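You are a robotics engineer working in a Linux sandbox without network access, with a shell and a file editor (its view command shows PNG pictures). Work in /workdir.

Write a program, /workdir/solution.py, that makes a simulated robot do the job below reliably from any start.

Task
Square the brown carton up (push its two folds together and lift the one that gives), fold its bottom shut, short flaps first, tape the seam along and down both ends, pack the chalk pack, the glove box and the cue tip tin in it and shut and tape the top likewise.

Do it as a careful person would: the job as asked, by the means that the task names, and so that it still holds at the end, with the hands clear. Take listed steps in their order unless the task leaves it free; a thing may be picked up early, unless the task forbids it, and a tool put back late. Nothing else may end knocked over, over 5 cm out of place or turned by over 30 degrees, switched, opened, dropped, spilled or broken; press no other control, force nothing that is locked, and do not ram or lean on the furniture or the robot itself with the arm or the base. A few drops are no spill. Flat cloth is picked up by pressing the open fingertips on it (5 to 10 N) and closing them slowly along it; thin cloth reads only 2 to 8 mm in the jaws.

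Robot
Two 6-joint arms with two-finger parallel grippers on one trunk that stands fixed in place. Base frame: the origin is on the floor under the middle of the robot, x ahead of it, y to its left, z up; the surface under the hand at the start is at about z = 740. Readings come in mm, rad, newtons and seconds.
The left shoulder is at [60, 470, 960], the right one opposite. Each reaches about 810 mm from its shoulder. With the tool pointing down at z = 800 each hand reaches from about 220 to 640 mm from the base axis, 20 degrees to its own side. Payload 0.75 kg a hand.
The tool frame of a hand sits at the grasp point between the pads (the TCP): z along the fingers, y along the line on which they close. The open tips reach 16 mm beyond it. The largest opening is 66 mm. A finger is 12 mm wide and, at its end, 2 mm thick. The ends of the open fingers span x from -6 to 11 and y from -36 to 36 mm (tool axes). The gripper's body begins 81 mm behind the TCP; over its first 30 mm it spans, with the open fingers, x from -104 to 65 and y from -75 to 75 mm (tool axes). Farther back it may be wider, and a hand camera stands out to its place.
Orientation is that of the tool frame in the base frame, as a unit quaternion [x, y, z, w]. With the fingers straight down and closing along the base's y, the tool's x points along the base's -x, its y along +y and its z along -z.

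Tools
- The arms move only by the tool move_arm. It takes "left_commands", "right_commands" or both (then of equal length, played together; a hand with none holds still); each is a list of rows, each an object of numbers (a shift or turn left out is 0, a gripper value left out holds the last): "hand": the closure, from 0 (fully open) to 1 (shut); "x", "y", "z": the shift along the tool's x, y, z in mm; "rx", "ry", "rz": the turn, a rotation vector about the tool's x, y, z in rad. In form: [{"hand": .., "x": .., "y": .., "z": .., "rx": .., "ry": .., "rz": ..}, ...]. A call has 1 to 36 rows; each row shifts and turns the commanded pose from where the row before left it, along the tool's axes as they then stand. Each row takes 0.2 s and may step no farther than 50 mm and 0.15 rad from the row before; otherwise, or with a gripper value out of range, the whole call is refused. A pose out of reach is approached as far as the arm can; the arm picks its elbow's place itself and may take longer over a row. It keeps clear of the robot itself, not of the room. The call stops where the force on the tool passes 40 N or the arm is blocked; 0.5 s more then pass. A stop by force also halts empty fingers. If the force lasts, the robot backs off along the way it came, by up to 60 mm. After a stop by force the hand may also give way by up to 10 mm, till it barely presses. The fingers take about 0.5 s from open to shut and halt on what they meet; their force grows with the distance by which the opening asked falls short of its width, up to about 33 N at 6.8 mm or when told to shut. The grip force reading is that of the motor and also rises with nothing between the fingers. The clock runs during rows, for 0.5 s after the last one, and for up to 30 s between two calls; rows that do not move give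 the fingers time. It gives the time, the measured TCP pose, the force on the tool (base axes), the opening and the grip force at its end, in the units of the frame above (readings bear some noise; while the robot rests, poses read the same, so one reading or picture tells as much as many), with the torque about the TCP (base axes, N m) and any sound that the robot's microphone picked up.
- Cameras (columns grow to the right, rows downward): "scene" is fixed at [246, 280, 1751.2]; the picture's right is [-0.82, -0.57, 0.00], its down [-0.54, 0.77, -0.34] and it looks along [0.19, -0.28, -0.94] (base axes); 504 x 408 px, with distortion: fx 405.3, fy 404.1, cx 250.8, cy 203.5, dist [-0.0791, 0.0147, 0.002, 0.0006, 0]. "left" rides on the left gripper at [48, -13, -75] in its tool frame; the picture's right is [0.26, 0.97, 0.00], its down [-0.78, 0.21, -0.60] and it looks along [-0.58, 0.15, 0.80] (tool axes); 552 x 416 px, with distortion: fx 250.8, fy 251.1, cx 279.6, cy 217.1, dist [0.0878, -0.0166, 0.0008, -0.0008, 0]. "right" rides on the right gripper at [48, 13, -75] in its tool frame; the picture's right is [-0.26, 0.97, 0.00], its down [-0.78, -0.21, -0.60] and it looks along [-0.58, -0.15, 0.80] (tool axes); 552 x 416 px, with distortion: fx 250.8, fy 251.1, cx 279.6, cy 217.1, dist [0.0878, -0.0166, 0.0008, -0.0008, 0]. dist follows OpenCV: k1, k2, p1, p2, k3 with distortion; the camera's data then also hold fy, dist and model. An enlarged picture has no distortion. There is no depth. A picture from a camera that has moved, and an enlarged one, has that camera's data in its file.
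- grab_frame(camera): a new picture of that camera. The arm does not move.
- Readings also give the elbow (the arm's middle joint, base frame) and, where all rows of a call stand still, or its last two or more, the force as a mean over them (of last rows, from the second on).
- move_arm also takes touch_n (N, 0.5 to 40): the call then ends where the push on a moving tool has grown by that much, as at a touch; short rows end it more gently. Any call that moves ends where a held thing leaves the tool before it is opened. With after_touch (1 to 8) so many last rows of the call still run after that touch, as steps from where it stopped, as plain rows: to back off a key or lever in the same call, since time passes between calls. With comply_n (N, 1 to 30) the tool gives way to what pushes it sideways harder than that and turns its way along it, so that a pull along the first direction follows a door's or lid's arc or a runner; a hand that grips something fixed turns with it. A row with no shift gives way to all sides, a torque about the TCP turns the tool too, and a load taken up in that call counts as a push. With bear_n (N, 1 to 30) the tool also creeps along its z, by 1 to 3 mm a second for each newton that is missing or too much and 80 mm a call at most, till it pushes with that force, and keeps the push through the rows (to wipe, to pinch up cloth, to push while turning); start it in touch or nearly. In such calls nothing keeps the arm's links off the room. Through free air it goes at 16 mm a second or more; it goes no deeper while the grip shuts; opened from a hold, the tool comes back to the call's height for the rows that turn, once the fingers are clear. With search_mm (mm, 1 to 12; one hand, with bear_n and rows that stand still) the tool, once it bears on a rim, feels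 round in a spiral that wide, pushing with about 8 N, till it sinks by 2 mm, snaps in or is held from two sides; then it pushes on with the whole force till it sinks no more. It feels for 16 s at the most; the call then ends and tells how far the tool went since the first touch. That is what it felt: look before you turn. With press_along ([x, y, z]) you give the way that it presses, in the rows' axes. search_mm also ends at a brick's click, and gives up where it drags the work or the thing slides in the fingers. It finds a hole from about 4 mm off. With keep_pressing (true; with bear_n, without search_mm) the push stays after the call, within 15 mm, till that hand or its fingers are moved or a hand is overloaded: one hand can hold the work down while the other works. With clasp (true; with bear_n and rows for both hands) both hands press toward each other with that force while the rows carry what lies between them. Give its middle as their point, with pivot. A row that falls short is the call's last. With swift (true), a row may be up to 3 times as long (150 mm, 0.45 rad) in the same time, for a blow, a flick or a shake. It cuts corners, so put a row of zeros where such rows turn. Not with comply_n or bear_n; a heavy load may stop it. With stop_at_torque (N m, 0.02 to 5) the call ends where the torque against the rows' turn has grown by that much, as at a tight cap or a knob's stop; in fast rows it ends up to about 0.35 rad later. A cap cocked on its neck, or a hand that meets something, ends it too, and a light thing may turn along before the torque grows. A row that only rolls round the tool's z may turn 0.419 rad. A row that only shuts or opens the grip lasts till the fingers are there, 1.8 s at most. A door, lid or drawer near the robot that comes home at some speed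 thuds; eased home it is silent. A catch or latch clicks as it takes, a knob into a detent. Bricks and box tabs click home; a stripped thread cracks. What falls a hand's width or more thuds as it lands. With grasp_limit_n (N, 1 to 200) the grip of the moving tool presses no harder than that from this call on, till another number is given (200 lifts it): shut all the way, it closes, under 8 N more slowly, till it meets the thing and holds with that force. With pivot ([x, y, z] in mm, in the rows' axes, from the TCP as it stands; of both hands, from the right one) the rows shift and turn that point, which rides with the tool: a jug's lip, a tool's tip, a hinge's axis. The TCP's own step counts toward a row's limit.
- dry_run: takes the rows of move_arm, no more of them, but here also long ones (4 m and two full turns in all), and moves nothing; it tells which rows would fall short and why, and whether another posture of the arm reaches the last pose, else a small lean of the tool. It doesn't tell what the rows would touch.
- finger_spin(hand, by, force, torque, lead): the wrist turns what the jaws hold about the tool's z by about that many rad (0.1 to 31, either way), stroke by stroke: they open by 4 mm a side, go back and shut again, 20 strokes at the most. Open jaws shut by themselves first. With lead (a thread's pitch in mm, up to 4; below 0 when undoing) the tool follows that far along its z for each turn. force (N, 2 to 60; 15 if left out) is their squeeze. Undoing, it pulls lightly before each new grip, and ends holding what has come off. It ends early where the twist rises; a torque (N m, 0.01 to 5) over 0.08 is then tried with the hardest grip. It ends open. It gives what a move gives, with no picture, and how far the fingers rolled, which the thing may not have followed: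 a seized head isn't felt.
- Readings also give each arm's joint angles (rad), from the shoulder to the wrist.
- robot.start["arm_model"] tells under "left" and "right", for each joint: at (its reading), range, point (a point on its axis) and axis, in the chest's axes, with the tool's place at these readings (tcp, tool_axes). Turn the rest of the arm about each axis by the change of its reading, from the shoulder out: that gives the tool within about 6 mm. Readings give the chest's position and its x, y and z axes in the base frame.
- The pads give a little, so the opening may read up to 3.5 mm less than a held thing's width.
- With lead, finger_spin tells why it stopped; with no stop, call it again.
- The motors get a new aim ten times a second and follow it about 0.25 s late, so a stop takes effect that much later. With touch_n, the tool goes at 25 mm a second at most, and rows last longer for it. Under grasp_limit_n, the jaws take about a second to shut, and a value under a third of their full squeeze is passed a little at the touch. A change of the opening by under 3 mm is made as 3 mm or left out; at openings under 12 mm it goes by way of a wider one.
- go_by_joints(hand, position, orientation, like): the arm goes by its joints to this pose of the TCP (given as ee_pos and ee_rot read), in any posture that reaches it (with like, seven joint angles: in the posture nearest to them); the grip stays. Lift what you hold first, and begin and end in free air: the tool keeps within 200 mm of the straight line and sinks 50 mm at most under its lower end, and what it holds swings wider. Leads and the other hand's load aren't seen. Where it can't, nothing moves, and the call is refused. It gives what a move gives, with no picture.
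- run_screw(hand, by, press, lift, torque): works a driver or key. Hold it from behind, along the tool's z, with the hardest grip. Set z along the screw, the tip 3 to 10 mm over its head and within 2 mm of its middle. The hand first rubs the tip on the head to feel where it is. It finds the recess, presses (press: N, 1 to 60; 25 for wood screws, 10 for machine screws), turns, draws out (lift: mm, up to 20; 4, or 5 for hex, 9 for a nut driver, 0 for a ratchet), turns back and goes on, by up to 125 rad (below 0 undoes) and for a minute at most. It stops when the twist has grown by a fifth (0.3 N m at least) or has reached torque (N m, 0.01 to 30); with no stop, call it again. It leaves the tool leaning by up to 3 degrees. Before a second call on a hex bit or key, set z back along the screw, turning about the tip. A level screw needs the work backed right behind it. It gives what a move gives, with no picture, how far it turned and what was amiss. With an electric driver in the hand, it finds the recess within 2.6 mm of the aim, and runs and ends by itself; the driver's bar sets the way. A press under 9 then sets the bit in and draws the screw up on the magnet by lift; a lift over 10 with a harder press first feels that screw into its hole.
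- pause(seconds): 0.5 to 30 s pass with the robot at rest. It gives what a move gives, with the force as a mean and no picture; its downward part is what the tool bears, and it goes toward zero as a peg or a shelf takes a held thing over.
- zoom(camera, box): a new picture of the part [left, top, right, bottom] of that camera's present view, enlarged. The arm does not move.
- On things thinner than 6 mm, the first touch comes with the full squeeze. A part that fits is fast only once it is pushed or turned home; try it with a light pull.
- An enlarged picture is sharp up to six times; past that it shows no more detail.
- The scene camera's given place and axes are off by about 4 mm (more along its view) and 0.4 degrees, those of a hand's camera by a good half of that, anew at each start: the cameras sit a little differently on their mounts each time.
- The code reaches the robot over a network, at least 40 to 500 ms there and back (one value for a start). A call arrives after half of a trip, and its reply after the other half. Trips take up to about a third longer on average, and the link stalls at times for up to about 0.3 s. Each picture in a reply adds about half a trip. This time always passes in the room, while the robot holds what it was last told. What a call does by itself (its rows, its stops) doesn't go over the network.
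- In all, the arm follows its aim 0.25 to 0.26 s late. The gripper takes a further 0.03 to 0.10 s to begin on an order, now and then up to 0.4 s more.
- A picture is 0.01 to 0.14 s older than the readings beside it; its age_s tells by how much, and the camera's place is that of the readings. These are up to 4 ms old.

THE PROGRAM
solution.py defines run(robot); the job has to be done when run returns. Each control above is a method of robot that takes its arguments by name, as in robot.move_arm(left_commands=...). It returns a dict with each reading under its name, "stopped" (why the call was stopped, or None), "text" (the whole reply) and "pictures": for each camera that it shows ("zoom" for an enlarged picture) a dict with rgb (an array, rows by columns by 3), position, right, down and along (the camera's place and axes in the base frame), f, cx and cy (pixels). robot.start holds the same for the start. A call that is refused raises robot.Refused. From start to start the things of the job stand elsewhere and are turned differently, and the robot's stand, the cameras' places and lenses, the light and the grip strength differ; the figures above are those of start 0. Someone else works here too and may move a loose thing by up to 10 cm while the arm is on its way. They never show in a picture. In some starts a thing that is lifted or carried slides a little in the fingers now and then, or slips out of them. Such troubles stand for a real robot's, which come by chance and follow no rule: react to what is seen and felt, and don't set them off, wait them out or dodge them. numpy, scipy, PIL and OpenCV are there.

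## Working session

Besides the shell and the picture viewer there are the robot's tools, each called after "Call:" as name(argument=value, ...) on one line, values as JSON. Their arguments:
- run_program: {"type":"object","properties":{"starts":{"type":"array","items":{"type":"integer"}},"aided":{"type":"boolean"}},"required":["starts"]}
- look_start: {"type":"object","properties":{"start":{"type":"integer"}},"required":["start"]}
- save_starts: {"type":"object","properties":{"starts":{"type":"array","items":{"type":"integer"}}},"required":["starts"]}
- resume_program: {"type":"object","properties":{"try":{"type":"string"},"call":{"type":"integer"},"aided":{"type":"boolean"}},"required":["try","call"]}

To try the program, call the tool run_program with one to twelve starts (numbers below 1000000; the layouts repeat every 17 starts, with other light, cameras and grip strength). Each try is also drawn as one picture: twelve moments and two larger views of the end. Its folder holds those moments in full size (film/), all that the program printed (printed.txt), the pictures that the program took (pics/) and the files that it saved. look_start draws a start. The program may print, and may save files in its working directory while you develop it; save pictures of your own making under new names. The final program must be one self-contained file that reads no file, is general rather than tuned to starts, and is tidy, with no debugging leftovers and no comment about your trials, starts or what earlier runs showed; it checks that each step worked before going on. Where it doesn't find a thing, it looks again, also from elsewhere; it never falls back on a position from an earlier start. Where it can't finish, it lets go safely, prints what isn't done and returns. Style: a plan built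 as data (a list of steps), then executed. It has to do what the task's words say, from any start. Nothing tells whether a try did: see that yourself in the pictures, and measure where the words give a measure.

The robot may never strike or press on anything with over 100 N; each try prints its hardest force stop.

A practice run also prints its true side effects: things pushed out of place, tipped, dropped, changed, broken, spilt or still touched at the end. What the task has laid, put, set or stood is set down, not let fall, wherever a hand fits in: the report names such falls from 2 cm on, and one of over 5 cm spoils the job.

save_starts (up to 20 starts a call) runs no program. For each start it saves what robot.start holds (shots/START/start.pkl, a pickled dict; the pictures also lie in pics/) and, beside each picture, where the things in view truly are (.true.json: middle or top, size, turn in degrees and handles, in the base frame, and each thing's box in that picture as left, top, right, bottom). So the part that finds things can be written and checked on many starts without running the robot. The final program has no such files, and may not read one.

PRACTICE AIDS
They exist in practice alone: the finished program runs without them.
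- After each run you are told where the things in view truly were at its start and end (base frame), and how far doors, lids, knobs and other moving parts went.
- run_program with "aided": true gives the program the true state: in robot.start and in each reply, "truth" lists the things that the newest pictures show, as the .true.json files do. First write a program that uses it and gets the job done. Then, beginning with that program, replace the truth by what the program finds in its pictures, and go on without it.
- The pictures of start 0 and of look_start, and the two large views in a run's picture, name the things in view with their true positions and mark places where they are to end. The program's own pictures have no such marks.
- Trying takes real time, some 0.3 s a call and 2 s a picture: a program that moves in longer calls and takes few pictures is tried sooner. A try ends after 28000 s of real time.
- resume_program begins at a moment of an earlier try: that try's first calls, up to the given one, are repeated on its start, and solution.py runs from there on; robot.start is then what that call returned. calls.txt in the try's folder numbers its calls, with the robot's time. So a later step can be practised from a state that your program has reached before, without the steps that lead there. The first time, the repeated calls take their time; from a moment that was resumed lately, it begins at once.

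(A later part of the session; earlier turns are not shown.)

```bash
cd /workdir; ls; ls src dev tools; wc -l src/*.py; cat src/p1_base.py
```

```text
dev
pics
runs
shots
solution.py
src
start0
tools
dev:
cal1.py
cal2.py
cal3.py
e1.py
e10.py
e11.py
e12.py
e13.py
e14.py
e15.py
e16.py
e17.py
e18.py
e19.py
e2.py
e20.py
e3.py
e4.py
e5.py
e6.py
e7.py
e8.py
e9.py
g.py
gun1.py
ident.py
ident2.py
kin.py
lib0.py
lib1.py
off.py
p7_old.py
resume.py
see1.py
st.py
steps1.py
t1.py
t10.py
t11.py
t12.py
t13.py
t14.py
t15.py
t16.py
t17.py
t18.py
t19.py
t2.py
t20.py
t21.py
t22.py
t23.py
t24.py
t25.py
t3.py
t30.py
t31.py
t32.py
t33.py
t34.py
t4.py
t40.py
t41.py
t42.py
t43.py
t5.py
t6.py
t7.py
t8.py
t9.py
v.py
vis.py
wrap.py
x1.py
x10.py
x2.py
x3.py
x4.py
x5.py
x6.py
x7.py
x8.py
x9.py
y.py
z.py

src:
p1_base.py
p2_see.py
p3_job.py
p4_steps.py
p5_items.py
p6_carton.py
p7_tape.py
p8_pack.py
p9_plan.py

tools:
ed.py
gl.sh
l.sh
lg.sh
mk.sh
mos.py
res.py
tp.sh
zz.sh
  230 src/p1_base.py
  462 src/p2_see.py
  233 src/p3_job.py
   66 src/p4_steps.py
  210 src/p5_items.py
  304 src/p6_carton.py
  233 src/p7_tape.py
   68 src/p8_pack.py
   62 src/p9_plan.py
 1868 total
"""Square up a flat carton, fold and tape its bottom, pack three things, fold and tape its top.

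Lengths are in mm, forces in N, joint angles in rad and all other angles in degrees.
"""
from collections import namedtuple
from dataclasses import dataclass, field, replace
from functools import lru_cache

import cv2
import numpy as np
from scipy.spatial.transform import Rotation

X, Y, Z = np.eye(3)
ZERO = np.zeros(3)
SIDE = {"left": 1, "right": -1}
TABLE = 740.0


class Setback(Exception):
    """A step did not go as it should."""


# ---------------------------------------------------------------- geometry

def cos(degrees):
    return np.cos(np.radians(degrees))


def sin(degrees):
    return np.sin(np.radians(degrees))


def norm(v):
    return float(np.linalg.norm(v))


def unit(v):
    return np.asarray(v, float) / norm(v)


def cross(a, b):
    return np.array([a[1] * b[2] - a[2] * b[1], a[2] * b[0] - a[0] * b[2], a[0] * b[1] - a[1] * b[0]])


def heading(degrees):
    return np.array([cos(degrees), sin(degrees), 0.0])


def wrap(degrees, period=360):
    return (degrees + period / 2) % period - period / 2


def turn(vector):
    """The rotation by a rotation vector given in degrees."""
    return cv2.Rodrigues(np.radians(np.asarray(vector, float)))[0]


def angle_between(A, B):
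    return np.degrees(np.arccos(np.clip((np.trace(A.T @ B) - 1) / 2, -1, 1)))


def frame(z, x):
    """The axes with the given z whose x is as near to the given one as can be."""
    z = unit(z)
    y = unit(cross(z, x))
    return np.column_stack([cross(y, z), y, z])


def leaning(towards, degrees):
    """The direction of fingers that point down and lean their tips that far towards a side."""
    return towards * sin(degrees) - Z * cos(degrees)


# ---------------------------------------------------------------- kinematics

UPPER_ARM, FOREARM, HAND = np.array([59.55, 0.0, 300.0]), 300.0, 199.7
JOINT_LOW = np.radians([-175, -104, 22, -175, 6, -175])
JOINT_HIGH = np.radians([175, 70, 178, 175, 126, 175])
JOINT_STIFFNESS = np.array([80.0, 450, 350, 60, 90, 15])
JOINT_FRICTION = np.array([0.004, 0.0095, 0.009, 0.004, 0.004, 0.007])
JOINT_SAG = np.array([0, 0.002, 0.002, 0, 0, 0])


def shoulder(hand):
    return np.array([60.0, 470.0 * SIDE[hand], 960.0])


def about_y(a):
    c, s = np.cos(a), np.sin(a)
    return np.array([[c, 0, s], [0, 1, 0], [-s, 0, c]])


def about_z(a):
    c, s = np.cos(a), np.sin(a)
    return np.array([[c, -s, 0], [s, c, 0], [0, 0, 1]])


def chain(hand, q):
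    """The tool's place and axes, and a point on each joint's axis with that axis."""
    waist = about_z(q[0])
    forearm = waist @ about_y(q[1] + q[2])
    rolled = forearm @ about_z(q[3])
    R = rolled @ about_y(q[4]) @ about_z(q[5])
    base = shoulder(hand)
    elbow = base + waist @ about_y(q[1]) @ UPPER_ARM
    wrist = elbow + FOREARM * forearm[:, 2]
    axes = [Z, waist[:, 1], waist[:, 1], forearm[:, 2], rolled[:, 1], R[:, 2]]
    return wrist + HAND * R[:, 2], R, [base, base, elbow, wrist, wrist, wrist], axes


def forward(hand, q):
    return chain(hand, q)[:2]


def inverse(hand, p, R):
    """The joint angles for a tool pose; out of reach, the elbow leaves its range."""
    d = p - HAND * R[:, 2] - shoulder(hand)
    upper, crook = norm(UPPER_ARM), np.arctan2(UPPER_ARM[0], UPPER_ARM[2])
    bend = np.arccos(np.clip((d @ d - upper ** 2 - FOREARM ** 2) / (2 * upper * FOREARM), -1, 1))
    inner = np.arctan2(FOREARM * np.sin(bend), upper + FOREARM * np.cos(bend))
    arm = [np.arctan2(d[1], d[0]), np.arctan2(norm(d[:2]), d[2]) - inner - crook, bend + crook]
    M = (about_z(arm[0]) @ about_y(arm[1] + arm[2])).T @ R
    return np.array(arm + [np.arctan2(M[1, 2], M[0, 2]), np.arccos(np.clip(M[2, 2], -1, 1)), np.arctan2(M[2, 1], -M[2, 0])])


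def joint_margin(q):
    return np.degrees(min((q - JOINT_LOW).min(), (JOINT_HIGH - q).min()))


@dataclass
class Aim:
    """Where the tool's point `at` is to be, the tool's axes, its push there and its closure."""
    p: np.ndarray
    R: np.ndarray
    push: np.ndarray = field(default_factory=ZERO.copy)
    grip: float = None
    at: np.ndarray = field(default_factory=ZERO.copy)

    @property
    def tcp(self):
        return self.p - self.R @ self.at

    def but(self, shift=ZERO, **changes):
        return replace(self, p=self.p + shift, **changes)

    def towards(self, other, t):
        p = self.tcp + self.R @ other.at
        R = self.R @ Rotation.from_rotvec(Rotation.from_matrix(self.R.T @ other.R).as_rotvec() * t).as_matrix()
        return Aim(p + (other.p - p) * t, R, self.push + (other.push - self.push) * t, other.grip, other.at)

    def rows_to(self, other, step):
        span = max(norm(other.tcp - self.tcp) / step, angle_between(self.R, other.R) / 7,
                   norm(other.push - self.push) / 3, 1)
        return int(np.ceil(span - 1e-6))


class Arm:
    """One arm: turns true tool poses and pushes into rows for its soft, slightly misread joints."""

    def __init__(self, hand, reading):
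        self.hand = hand
        self.offset = np.zeros(6)
        self.lag = np.zeros(6)
        self.weight, self.weight_at = 0.0, ZERO
        self.carried = np.zeros((0, 3))
        self.read(reading)
        self.restart()

    def read(self, reading):
        h = self.hand
        self.read_pose = np.array(reading[h + "_ee_pos"], float), Rotation.from_quat(reading[h + "_ee_rot"]).as_matrix()
        self.read_q = inverse(h, *self.read_pose)
        self.opening = reading[h + "_opening"]

    def restart(self):
        """Go on from where the arm stands, as the robot does after a stop."""
        self.command = self.read_pose
        self.q = self.read_q + self.offset
        self.aim = Aim(*self.pose())

    def trim(self, offset):
        self.q = self.q + offset - self.offset
        self.aim = Aim(*forward(self.hand, self.q))
        self.offset = offset

    def pose(self):
        return forward(self.hand, self.read_q + self.offset)

    def error(self):
        p, R = self.pose()
        return p + R @ self.aim.at - self.aim.p

    def margin(self, q):
        return joint_margin(q - self.offset)

    def joints_for(self, aim):
        return inverse(self.hand, aim.tcp, aim.R)

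    def ease(self, aims):
        """How far, in degrees, a path keeps from the joints' limits and from jumps of the wrist."""
        q = self.joints_for(aims[0])
        worst = self.margin(q)
        for a, b in zip(aims, aims[1:]):
            n = a.rows_to(b, 40)
            for k in range(1, n + 1):
                if worst < 0:
                    return worst
                last, q = q, self.joints_for(a.towards(b, k / n))
                worst = min(worst, self.margin(q), 45 - np.degrees(np.abs(q - last).max()))
        return worst

    def row(self, aim):
        q = self.joints_for(aim)
        if self.margin(q) < -3 or np.abs(q - self.q).max() > 0.8:
            raise Setback(f"the {self.hand} arm cannot reach {np.round(aim.tcp)}")
        self.lag = np.clip(self.lag + (q - self.q) / 0.003, -1, 1)
        self.q, self.aim = q, aim
        p, R, points, axes = chain(self.hand, q)
        torque = np.array([axis @ (cross(aim.p - point, aim.push) + cross(p + R @ self.weight_at - point, Z * self.weight))
                           for point, axis in zip(points, axes)]) / 1000
        p, R = forward(self.hand, q - self.offset - JOINT_SAG + JOINT_FRICTION * self.lag + torque / JOINT_STIFFNESS)
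        p0, R0 = self.command
        shift, spin = R0.T @ (p - p0), Rotation.from_matrix(R0.T @ R).as_rotvec()
        shift *= 49.5 / max(49.5, norm(shift))
        spin *= 0.149 / max(0.149, norm(spin))
        self.command = p0 + R0 @ shift, R0 @ Rotation.from_rotvec(spin).as_matrix()
        row = dict(zip(("x", "y", "z", "rx", "ry", "rz"), map(float, [*shift, *spin])))
        if aim.grip is not None:
            row["hand"] = float(aim.grip)
        return row
```

```bash
cd /workdir; cat src/p2_see.py
```

```text
# ---------------------------------------------------------------- shapes

class Boxes:
    """A shape made of boxes: their centres, their axes (as rows) and their half sizes."""

    CORNERS = np.array([[i, j, k] for i in (-1, 1) for j in (-1, 1) for k in (-1, 1)], float)

    def __init__(self, centres, axes, halves):
        self.centres, self.axes, self.halves = (np.asarray(v, float) for v in (centres, axes, halves))

    @classmethod
    def of(cls, parts):
        return cls(*zip(*parts))

    def placed(self, R, origin):
        return Boxes(self.centres @ R.T + origin, self.axes @ R.T, self.halves)

    def corners(self):
        return self.centres[:, None] + (self.CORNERS * self.halves[:, None]) @ self.axes

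    def distance(self, points):
        local = np.abs(np.einsum("bij,nbj->nbi", self.axes, points[:, None] - self.centres)) - self.halves
        return float((np.linalg.norm(np.maximum(local, 0), axis=2) + np.minimum(local.max(2), 0)).min())

    def without(self, box):
        return Boxes(*(np.delete(v, box, 0) for v in (self.centres, self.axes, self.halves)))

    def hit_by(self, origin, rays, reach=np.inf):
        start = np.einsum("bij,bj->bi", self.axes, origin - self.centres)
        step = (rays @ self.axes.reshape(-1, 3).T).reshape(len(rays), len(start), 3) + 1e-12
        a, b = (-self.halves - start) / step, (self.halves - start) / step
        return (np.minimum(np.maximum(a, b).min(2), reach) > np.maximum(np.minimum(a, b).max(2), 0)).any(1)

    def marks(self, spacing):
        """Points along the edges, as the box, the axis of the edge and the place in the box."""
        found = []
        for b, half in enumerate(self.halves):
            for k in np.nonzero(half > 3.5)[0]:
                n = max(2, int(2 * half[k] / spacing))
                for t in ((np.arange(n) + 0.5) / n * 2 - 1) * (half[k] - 2):
                    for s1, s2 in ((1, 1), (1, -1), (-1, 1), (-1, -1)):
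                        place = half.copy()
                        place[k], place[k - 1], place[k - 2] = t, s1 * half[k - 1], s2 * half[k - 2]
                        found.append((b, k, place))
        return [np.array(v) for v in zip(*found)]

    def points(self, box, place):
        return self.centres[box] + np.einsum("ni,nij->nj", place, self.axes[box])


def block(centre, size):
    return [(centre, np.eye(3), np.array(size) / 2)]


def drum(centre, radius, height, n=8):
    half = [radius, radius * np.tan(np.pi / 2 / n), height / 2]
    return [(centre, about_z(np.pi * k / n), half) for k in range(n)]


LENGTH, WIDTH, BOARD, FLAP = 220.0, 150.0, 3.5, 76.0
LONG_CREASE, SHORT_CREASE = 50.75, 46.5


def tube(skew, lower=(0, 0, 0, 0), upper=(0, 0, 0, 0)):
    """The carton round its middle, its length along x; flaps count from -y, +x, +y, -x, inward positive."""
    a, b = X * LENGTH / 2, heading(180 - skew) * WIDTH / 2
    parts = []
    for i, (middle, along) in enumerate(((-b, a), (a, b), (b, -a), (-a, -b))):
        d = unit(along)
        out = cross(d, Z)
        middle = middle + out * BOARD / 2
        crease, half_flap = (SHORT_CREASE, 72.0) if i % 2 else (LONG_CREASE, 107.2)
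        parts.append((middle, [d, out, Z], [norm(along) + 0.4, BOARD / 2, crease]))
        for end, angle in ((-Z, lower[i]), (Z, upper[i])):
            u = end * cos(angle) - out * sin(angle)
            parts.append((middle + end * crease + u * FLAP / 2, [d, cross(u, d), u], [half_flap, BOARD / 2, FLAP / 2]))
    return Boxes.of(parts)


LYING, INVERTED, UPRIGHT = "lying", "inverted", "upright"
MIDDLE = {INVERTED: 126.25, UPRIGHT: 52.5}


@dataclass
class Carton:
    """The carton's stance, pose, skew and upper flaps.

    Lying, the pose is that of the wall it lies on, with the open ends along the heading;
    else it is that of its middle, with the seam along the heading.
    """
    stance: str
    pose: np.ndarray
    skew: float = 90.0
    flaps: tuple = (0, 0, 0, 0)
    taped: bool = False

    @property
    def axes(self):
        return heading(self.pose[2]), heading(self.pose[2] + 90)

    @property
    def crease(self):
        return TABLE + MIDDLE[self.stance] + LONG_CREASE

    def point(self, along, across, z):
        ahead, left = self.axes
        return np.array([self.pose[0], self.pose[1], z]) + ahead * along + left * across

    def local(self, point):
        return np.array([(point - self.point(0, 0, 0)) @ axis for axis in self.axes])

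    def numbers(self):
        return np.array([*self.pose, self.skew, *self.flaps], float)

    def given(self, numbers):
        return replace(self, pose=np.array(numbers[:3]), skew=numbers[3], flaps=tuple(numbers[4:]))

    def shape(self):
        if self.stance == LYING:
            middle = Z * BOARD + (Z * sin(self.skew) - Y * cos(self.skew)) * WIDTH / 2
            return on_table(tube(self.skew).placed(np.column_stack([Y, Z, X]), middle), self.pose)
        lower = (90 if self.stance == UPRIGHT else 0,) * 4
        return on_table(tube(self.skew, lower, self.flaps).placed(np.eye(3), Z * MIDDLE[self.stance]), self.pose)


GUN_MIDDLE = 28.5
TAPE_ROLL = drum((36, 9, GUN_MIDDLE), 53.5, 48)


def gun_handle(length):
    """So much of the rounded handle as lies next to the roll."""
    middle = (-24 - length / 2, -17, GUN_MIDDLE)
    return block(middle, (length, 24, 24)) + block(middle, (length - 2, 18, 30))


# Each colour is one or more ranges: middle hue, half their width and least saturation.
CARD = ((30.5, 7.5, 0.32),)
TAPE = ((30, 6.5, 0.52),)
RED = ((2, 9, 0.3),)
WARM = ((15, 27, 0.25),)
ORANGE = ((17.5, 5.5, 0.38), (21, 6, 0.79))
GREEN = ((130, 30, 0.28),)
BLUE = ((218, 22, 0.28),)

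Kind = namedtuple("Kind", "colour shape size period")
CHALK, GLOVE, TIN, GUN, CARTON = "chalk pack", "glove box", "cue tip tin", "tape gun", "carton"
KINDS = {
    CHALK: Kind(BLUE, Boxes.of(block((0, 0, 13), (96, 49, 26))), (96, 49, 26), 180),
    GLOVE: Kind(GREEN, Boxes.of(block((0, 0, 16), (80, 44, 32))), (80, 44, 32), 180),
    TIN: Kind(ORANGE, Boxes.of(drum((0, 0, 20), 25.3, 8, 6)), (51, 51, 24), 0),
    GUN: Kind(RED + TAPE, Boxes.of(TAPE_ROLL + gun_handle(129)), (307, 125, 58), 360),
}


def on_table(shape, pose):
    return shape.placed(turn(Z * pose[2]), [pose[0], pose[1], TABLE])


# ---------------------------------------------------------------- seeing

def ramp(v):
    return np.clip(v, 0, 1)


def tint(rgb, colour):
    """How surely, from 0 to 1, white-balanced pixels are of a colour."""
    hue, saturation, value = np.moveaxis(cv2.cvtColor(rgb, cv2.COLOR_RGB2HSV), -1, 0)
    depth = np.max([np.minimum((half - np.abs(wrap(hue - middle))) / 2, (saturation - least) / 0.08)
                    for middle, half, least in colour], 0)
    return ramp(depth + 0.5) * ramp((value - 0.22) / 0.12)


def table_grey(rgb):
    rgb = rgb[::2, ::2].reshape(-1, 3) + 2.0
    grey = (np.ptp(np.log(rgb), axis=1) < 0.16) & (rgb.mean(1) > 65)
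    return np.median(rgb[grey], 0) if grey.sum() > 1500 else None


Match = namedtuple("Match", "box place ray normal pixel")


class View:
    """A picture, undistorted and white-balanced, with the place of its camera."""

    def __init__(self, camera, picture, white, joints):
        self.camera, self.joints = camera, joints
        self.f, self.centre = picture["f"], np.array([picture["cx"], picture["cy"]])
        rgb = np.ascontiguousarray(picture["rgb"])
        if picture.get("dist") is not None:
            given, wanted = (np.array([[self.f, 0, self.centre[0]], [0, fy, self.centre[1]], [0, 0, 1]])
                             for fy in (picture.get("fy", self.f), self.f))
            rgb = cv2.undistort(rgb, given, np.array(picture["dist"], float), None, wanted)
        self.rgb = (cv2.GaussianBlur(rgb.astype(np.float32), (0, 0), 0.5) + 2) / np.float32(white)
        self.size = np.array(rgb.shape[1::-1])
        u, _, v = np.linalg.svd(np.column_stack([picture["right"], picture["down"], picture["along"]]))
        self.given = self.C, self.R = np.array(picture["position"], float), u @ v
        self.dusk = 0.38
        self.votes = {}

    def lit(self, rgb):
        """Pixels darker than `dusk` may be the robot, so they say nothing about what is behind."""
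        return ramp((rgb.mean(-1) - self.dusk) / 0.12)

    def corrected(self, trim):
        """The camera's true place, from six numbers for its mount and six for its arm's joints."""
        C, R = self.given
        if self.joints is None:
            return C + trim[:3], turn(trim[3:6]) @ R
        p0, R0 = forward(self.camera, self.joints)
        p1, R1 = forward(self.camera, self.joints + np.radians(trim[6:]))
        return p1 + R1 @ (R0.T @ (C - p0) + trim[:3]), R1 @ turn(trim[3:6]) @ R0.T @ R

    def pixels(self, rays):
        return np.clip(self.centre + self.f * rays[..., :2] / np.maximum(rays[..., 2:], 1e-3), -8000, 8000)

    def project(self, points):
        return self.pixels((points - self.C) @ self.R)

    def sample(self, pixels):
        return cv2.remap(self.rgb, pixels.astype(np.float32), None, cv2.INTER_LINEAR, borderValue=(0.01,) * 3)

    def vote(self, colour):
        """Per pixel: for the colour (1), against it (-1) or silent (0)."""
        if colour not in self.votes:
            own = cv2.morphologyEx(tint(self.rgb, colour), cv2.MORPH_CLOSE, np.ones((3, 3)))
            self.votes[colour] = own - (1 - own) * self.lit(self.rgb)
        return self.votes[colour]

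    def cover(self, corners, colour):
        """The votes within a shape's outline and the outline's area, both in square mm."""
        rays = (corners - self.C) @ self.R
        pixels = self.pixels(rays)
        low = np.clip(pixels.min((0, 1)), 0, self.size).astype(int)
        high = np.clip(pixels.max((0, 1)) + 2, 0, self.size).astype(int)
        if (high <= low).any():
            return np.zeros(2)
        mask = np.zeros((high - low)[::-1], np.uint8)
        for box in np.round((pixels - low) * 8).astype(np.int32):
            cv2.fillConvexPoly(mask, cv2.convexHull(box), 1, shift=3)
        area = cv2.countNonZero(mask) * (max(rays[..., 2].mean(), 50) / self.f) ** 2
        return area * np.array([cv2.mean(self.vote(colour)[low[1]:high[1], low[0]:high[0]], mask)[0], 1])

    def blobs(self, colour, height, least):
        """Where patches of a colour would lie if they were at that height."""
        _, _, stats, middles = cv2.connectedComponentsWithStats((self.vote(colour) > 0.5).astype(np.uint8))
        for area, middle in zip(stats[1:, 4], middles[1:]):
            ray = self.R @ np.append((middle - self.centre) / self.f, 1)
            depth = (height - self.C[2]) / min(ray[2], -1e-3)
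            if area > 12 and area * (depth / self.f) ** 2 > least:
                yield self.C + ray * depth

    def contrast(self, points, directions):
        """How plainly, from 0 to 1, the picture shows an edge of the given direction at each point."""
        pixels = self.project(points)
        along = self.project(points + directions) - pixels
        along /= np.linalg.norm(along, axis=1)[:, None] + 1e-9
        across = along[:, ::-1] * [-1, 1]
        rows = [np.log(0.06 + self.sample(pixels[:, None] + along[:, None] * s + across[:, None] * np.arange(-3, 4)[:, None]))
                for s in (-3, 0, 3)]
        steps = np.array([row[:, 2:] - row[:, :-2] for row in rows])
        steady = np.linalg.norm(steps.mean(0), axis=2) - 1.5 * np.linalg.norm(steps.std(0), axis=2)
        return ramp(steady.max(1) / 0.1)

    def match(self, shape, marks, colour, reach, camera):
        """Finds the picture's colour edges within so many pixels of the shape's outline."""
        (box, axis, place), (C, R) = marks, camera
        ray = shape.points(box, place) - C
        ray /= np.linalg.norm(ray, axis=1)[:, None]
        normal = np.cross(ray, shape.axes[box, axis])
        slant, pixels = np.linalg.norm(normal, axis=1), self.pixels(ray @ R)
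        k = np.nonzero((slant > 0.3) & (pixels > 4).all(1) & (pixels < self.size - 5).all(1))[0]
        ray, normal = ray[k], normal[k] / slant[k, None]
        ahead, behind = (shape.hit_by(C, ray + s / self.f * normal) for s in (0.15, -0.15))
        normal[ahead] *= -1
        k, ray, normal = (v[ahead != behind] for v in (k, ray, normal))
        bold = shape.hit_by(C, ray - 4 / self.f * normal) & ~shape.hit_by(C, ray + 5 / self.f * normal)
        k, ray, normal = k[bold], ray[bold] @ R, normal[bold] @ R
        pixel = ray[:, 2] ** 1.5 / self.f
        if not len(k):
            return Match(box[k], place[k], ray, normal, pixel)
        t = np.arange(-reach - 4, reach + 4.1, 0.5)
        rgb = self.sample(self.pixels(ray[:, None] + normal[:, None] * (t * pixel[:, None])[..., None]))
        own = tint(rgb, colour)
        inside, outside = (np.cumsum(np.pad(v, ((0, 0), (1, 0))), 1) for v in (own, (1 - own) * self.lit(rgb)))
        j = np.arange(8, len(t) - 8)
        clear = (inside[:, j - 1] - inside[:, j - 8]) * (outside[:, j + 9] - outside[:, j + 2]) / 49
        best = (clear * (1 - 0.25 * (t[j] / reach) ** 2)).argmax(1)
        rows = np.arange(len(k))
        across = (rgb - rgb.mean(2, keepdims=True))[rows[:, None], j[best][:, None] + np.arange(-7, 8)]
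        fall = np.einsum("nij,nj->ni", across[:, :-1] - across[:, 1:], across[:, :4].mean(1) - across[:, -4:].mean(1))
        fall = np.maximum(fall, 0) ** 2 + 1e-12
        shift = t[j[best]] + fall @ np.arange(-3.25, 3.5, 0.5) / fall.sum(1)
        ray = ray + normal * (shift * pixel)[:, None]
        good = clear[rows, best] > 0.55
        return Match(box[k][good], place[k][good], ray[good], normal[good], pixel[good])


def misfit(camera, shape, match):
    """How many pixels the shape's outline lies outside the matched edges."""
    ray = (shape.points(match.box, match.place) - camera[0]) @ camera[1]
    return ((ray / np.linalg.norm(ray, axis=1)[:, None] - match.ray) * match.normal).sum(1) / match.pixel


def least_squares(residuals, x, prior, spread, scale, rounds):
    """Robust Gauss-Newton with a Gaussian prior; gives the estimate and its standard deviations."""
    stiffness = np.diag((2 * scale / np.asarray(spread, float)) ** 2)
    for _ in range(rounds):
        r = residuals(x)
        J = np.column_stack([(residuals(x + 1e-3 * e) - r) / 1e-3 for e in np.eye(len(x))])
        w = 1 / (1 + (r / scale) ** 2)
        H = J.T @ (J * w[:, None]) + stiffness
        x = x - np.linalg.solve(H, J.T @ (w * r) + stiffness @ (x - prior))
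    return x, 2 * scale * np.sqrt(np.diag(np.linalg.inv(H)))


def cover(views, shape, colour):
    corners = shape.corners()
    return sum(view.cover(corners, colour) for view in views)


def climb(views, build, colour, x, steps, halvings):
    """Pattern search for the parameters whose outlines hold most of the colour and least else."""
    x, steps = np.array(x, float), np.array(steps, float)
    best = cover(views, build(x), colour)[0]
    for _ in range(halvings):
        for _ in range(12):
            before = best
            for move in np.diag(steps)[steps > 0]:
                for trial in (x + move, x - move):
                    score = cover(views, build(trial), colour)[0]
                    if score > best + 1:
                        x, best = trial, score
                        break
            if best == before:
                break
        steps /= 2
    return x, best


Fit = namedtuple("Fit", "x doubt edges share matches")


def refine(views, build, colour, x, spread, reaches=(8, 4, 3), spacing=9, nudge=0.25):
    """Fits the parameters to the colour edges; counts the edges that agree and their share of those found.

    Each camera may turn a little as well, since none is placed exactly.
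    """
    n, build = len(x), lru_cache(2)(build)
    prior = x = np.concatenate([x, np.zeros(2 * len(views))])
    spread = np.concatenate([spread, np.full(2 * len(views), nudge)])
    marks = build(tuple(x[:n])).marks(spacing)

    def cameras(trial):
        return [(view.C, view.R @ turn([*angles, 0])) for view, angles in zip(views, trial[n:].reshape(-1, 2))]

    def residuals(trial):
        shape = build(tuple(trial[:n]))
        return np.concatenate([misfit(camera, shape, match) for camera, match in zip(cameras(trial), matches)])

    for reach in reaches:
        matches = [view.match(build(tuple(x[:n])), marks, colour, reach, camera) for view, camera in zip(views, cameras(x))]
        x, doubt = least_squares(residuals, x, prior, spread, reach / 5, 3)
    agree = np.abs(residuals(x)) < 1.5
    return Fit(x[:n], doubt[:n], int(agree.sum()), agree.sum() / max(1, len(agree)), matches)


def find_thing(views, name, guess=None):
    """The pose (x, y, yaw) of a loose thing on the table, or None."""
    kind = KINDS[name]

    def build(x):
        return on_table(kind.shape, x)

    seeds = []
    for view in views:
        for p in view.blobs(kind.colour, TABLE + 0.8 * kind.size[2], 0.15 * kind.size[1] ** 2):
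            if 200 < p[0] < 800 and abs(p[1]) < 750 and all(norm(p - s) > 30 for s in seeds):
                seeds.append(p)
    starts = [(p[0], p[1], yaw) for p in seeds for yaw in range(0, max(kind.period, 1), 60)]
    starts += [] if guess is None else [guess]
    if not starts:
        return None
    steps = np.array([kind.size[1] / 4, kind.size[1] / 4, 16 * bool(kind.period)])
    x, _ = max((climb(views, build, kind.colour, s, steps, 2) for s in starts), key=lambda r: r[1])
    x, _ = climb(views, build, kind.colour, x, steps / 4, 3)
    fit = refine(views, build, kind.colour, x, (10, 10, 10 if kind.period else 0.01), spacing=4)
    seen = max(view.cover(build(fit.x).corners(), kind.colour)[0] for view in views)
    if fit.edges < 15 or fit.share < 0.6 or fit.doubt.max() > 4 or seen < 0.3 * kind.size[1] ** 2:
        return None
    return np.array([fit.x[0], fit.x[1], wrap(fit.x[2], kind.period or 360)])


FLAP_ANGLES = np.arange(-60, 121, 3)
FLAP_RIM = np.array([(a, 1, 0) for a in np.linspace(-0.85, 0.85, 10)]
                    + [(a, b, 0) for a in (-1, 1) for b in np.linspace(-0.4, 0.8, 6)])


def flap_evidence(views, carton, i):
    """For each angle, how well the views show the free edges of an upper flap standing so."""
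    box, points, directions = 3 * i + 2, [], []
    for angle in FLAP_ANGLES:
        shape = replace(carton, flaps=(angle,) * 4).shape()
        axes = shape.axes[box][[0, 2, 1]]
        points.append(shape.centres[box] + FLAP_RIM * shape.halves[box][[0, 2, 1]] @ axes)
        directions.append(axes[(FLAP_RIM[:, 1] < 1).astype(int)])
    points, directions, rest = np.vstack(points), np.vstack(directions), carton.shape().without(box)
    votes = sum((view.contrast(points, directions) - 0.3) * ~rest.hit_by(view.C, points - view.C, 0.995) for view in views)
    return votes.reshape(len(FLAP_ANGLES), -1).sum(1)


def with_flaps_seen(views, carton):
    """The carton with each upper flap at the angle that the views support best."""
    for i in (0, 2) * 2 if min(carton.flaps[0::2]) > 35 else (0, 2, 1, 3) * 2:
        merit = flap_evidence(views, carton, i) - np.minimum(np.abs(FLAP_ANGLES - carton.flaps[i]) / 12, 3)
        carton = replace(carton, flaps=carton.flaps[:i] + (FLAP_ANGLES[merit.argmax()],) + carton.flaps[i + 1:])
    return carton


def find_carton(views, expected):
    """The carton near where and how it is expected, or None."""
    def build(x):
        return expected.given(x).shape()

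    standing = expected.stance != LYING
    skew = 0 if standing or expected.skew < 10 else 8
    x, _ = climb(views, build, CARD, expected.numbers(), (20, 20, 8, skew, 0, 0, 0, 0), 5)
    spread = (10, 10, 5, 3 if standing else 0.05 + skew) + (0.01 if expected.taped else 4,) * 4
    fit = refine(views, build, CARD, x, spread)
    if standing and not expected.taped:
        x = with_flaps_seen(views, expected.given(np.r_[fit.x[:4], x[4:]])).numbers()
        fit = refine(views, build, CARD, x, spread[:4] + (1.5,) * 4)
    if fit.edges < 50 or fit.share < 0.7 or fit.doubt[:3].max() > 4.5:
        return None
    return expected.given(fit.x)


def edges_of(view, shape):
    """Matches a shape in a view whose camera is only roughly placed; None if it does not fit well."""
    def build(x):
        return shape.placed(np.eye(3), np.array(x[:3]) - view.C).placed(turn(x[3:]), view.C)

    fit = refine([view], build, CARD, np.zeros(6), (20, 20, 20, 6, 6, 6), (30, 16, 8, 4, 3))
    return fit.matches[0] if fit.edges >= 50 and fit.share > 0.85 else None


def fit_trims(views, matches, carton):
    """Finds the cameras' mounts, the joints' offsets and the flat carton's pose that explain all edges."""
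    arm = [2, 2, 3, 0.25, 0.25, 0.25, 3, 3, 3, 3, 3, 3]
    spread = [50, 50, 10] + [5, 5, 7, 0.5, 0.5, 0.5] + arm + arm
    parts = {"scene": slice(3, 9), "left": slice(9, 21), "right": slice(21, 33)}
    x = prior = np.concatenate([carton.pose, np.zeros(30)])
    flat = replace(carton, pose=ZERO).shape().placed(np.eye(3), -Z * TABLE)

    def residuals(trial):
        shape = on_table(flat, trial)
        return np.concatenate([misfit(v.corrected(trial[parts[v.camera]]), shape, m) for v, m in zip(views, matches)])

    for scale, rounds in ((4, 3), (2, 1), (0.6, 3)):
        x, _ = least_squares(residuals, x, prior, spread, scale, rounds)
    return x[:3], {camera: x[part] for camera, part in parts.items()}, np.median(np.abs(residuals(x)))
```

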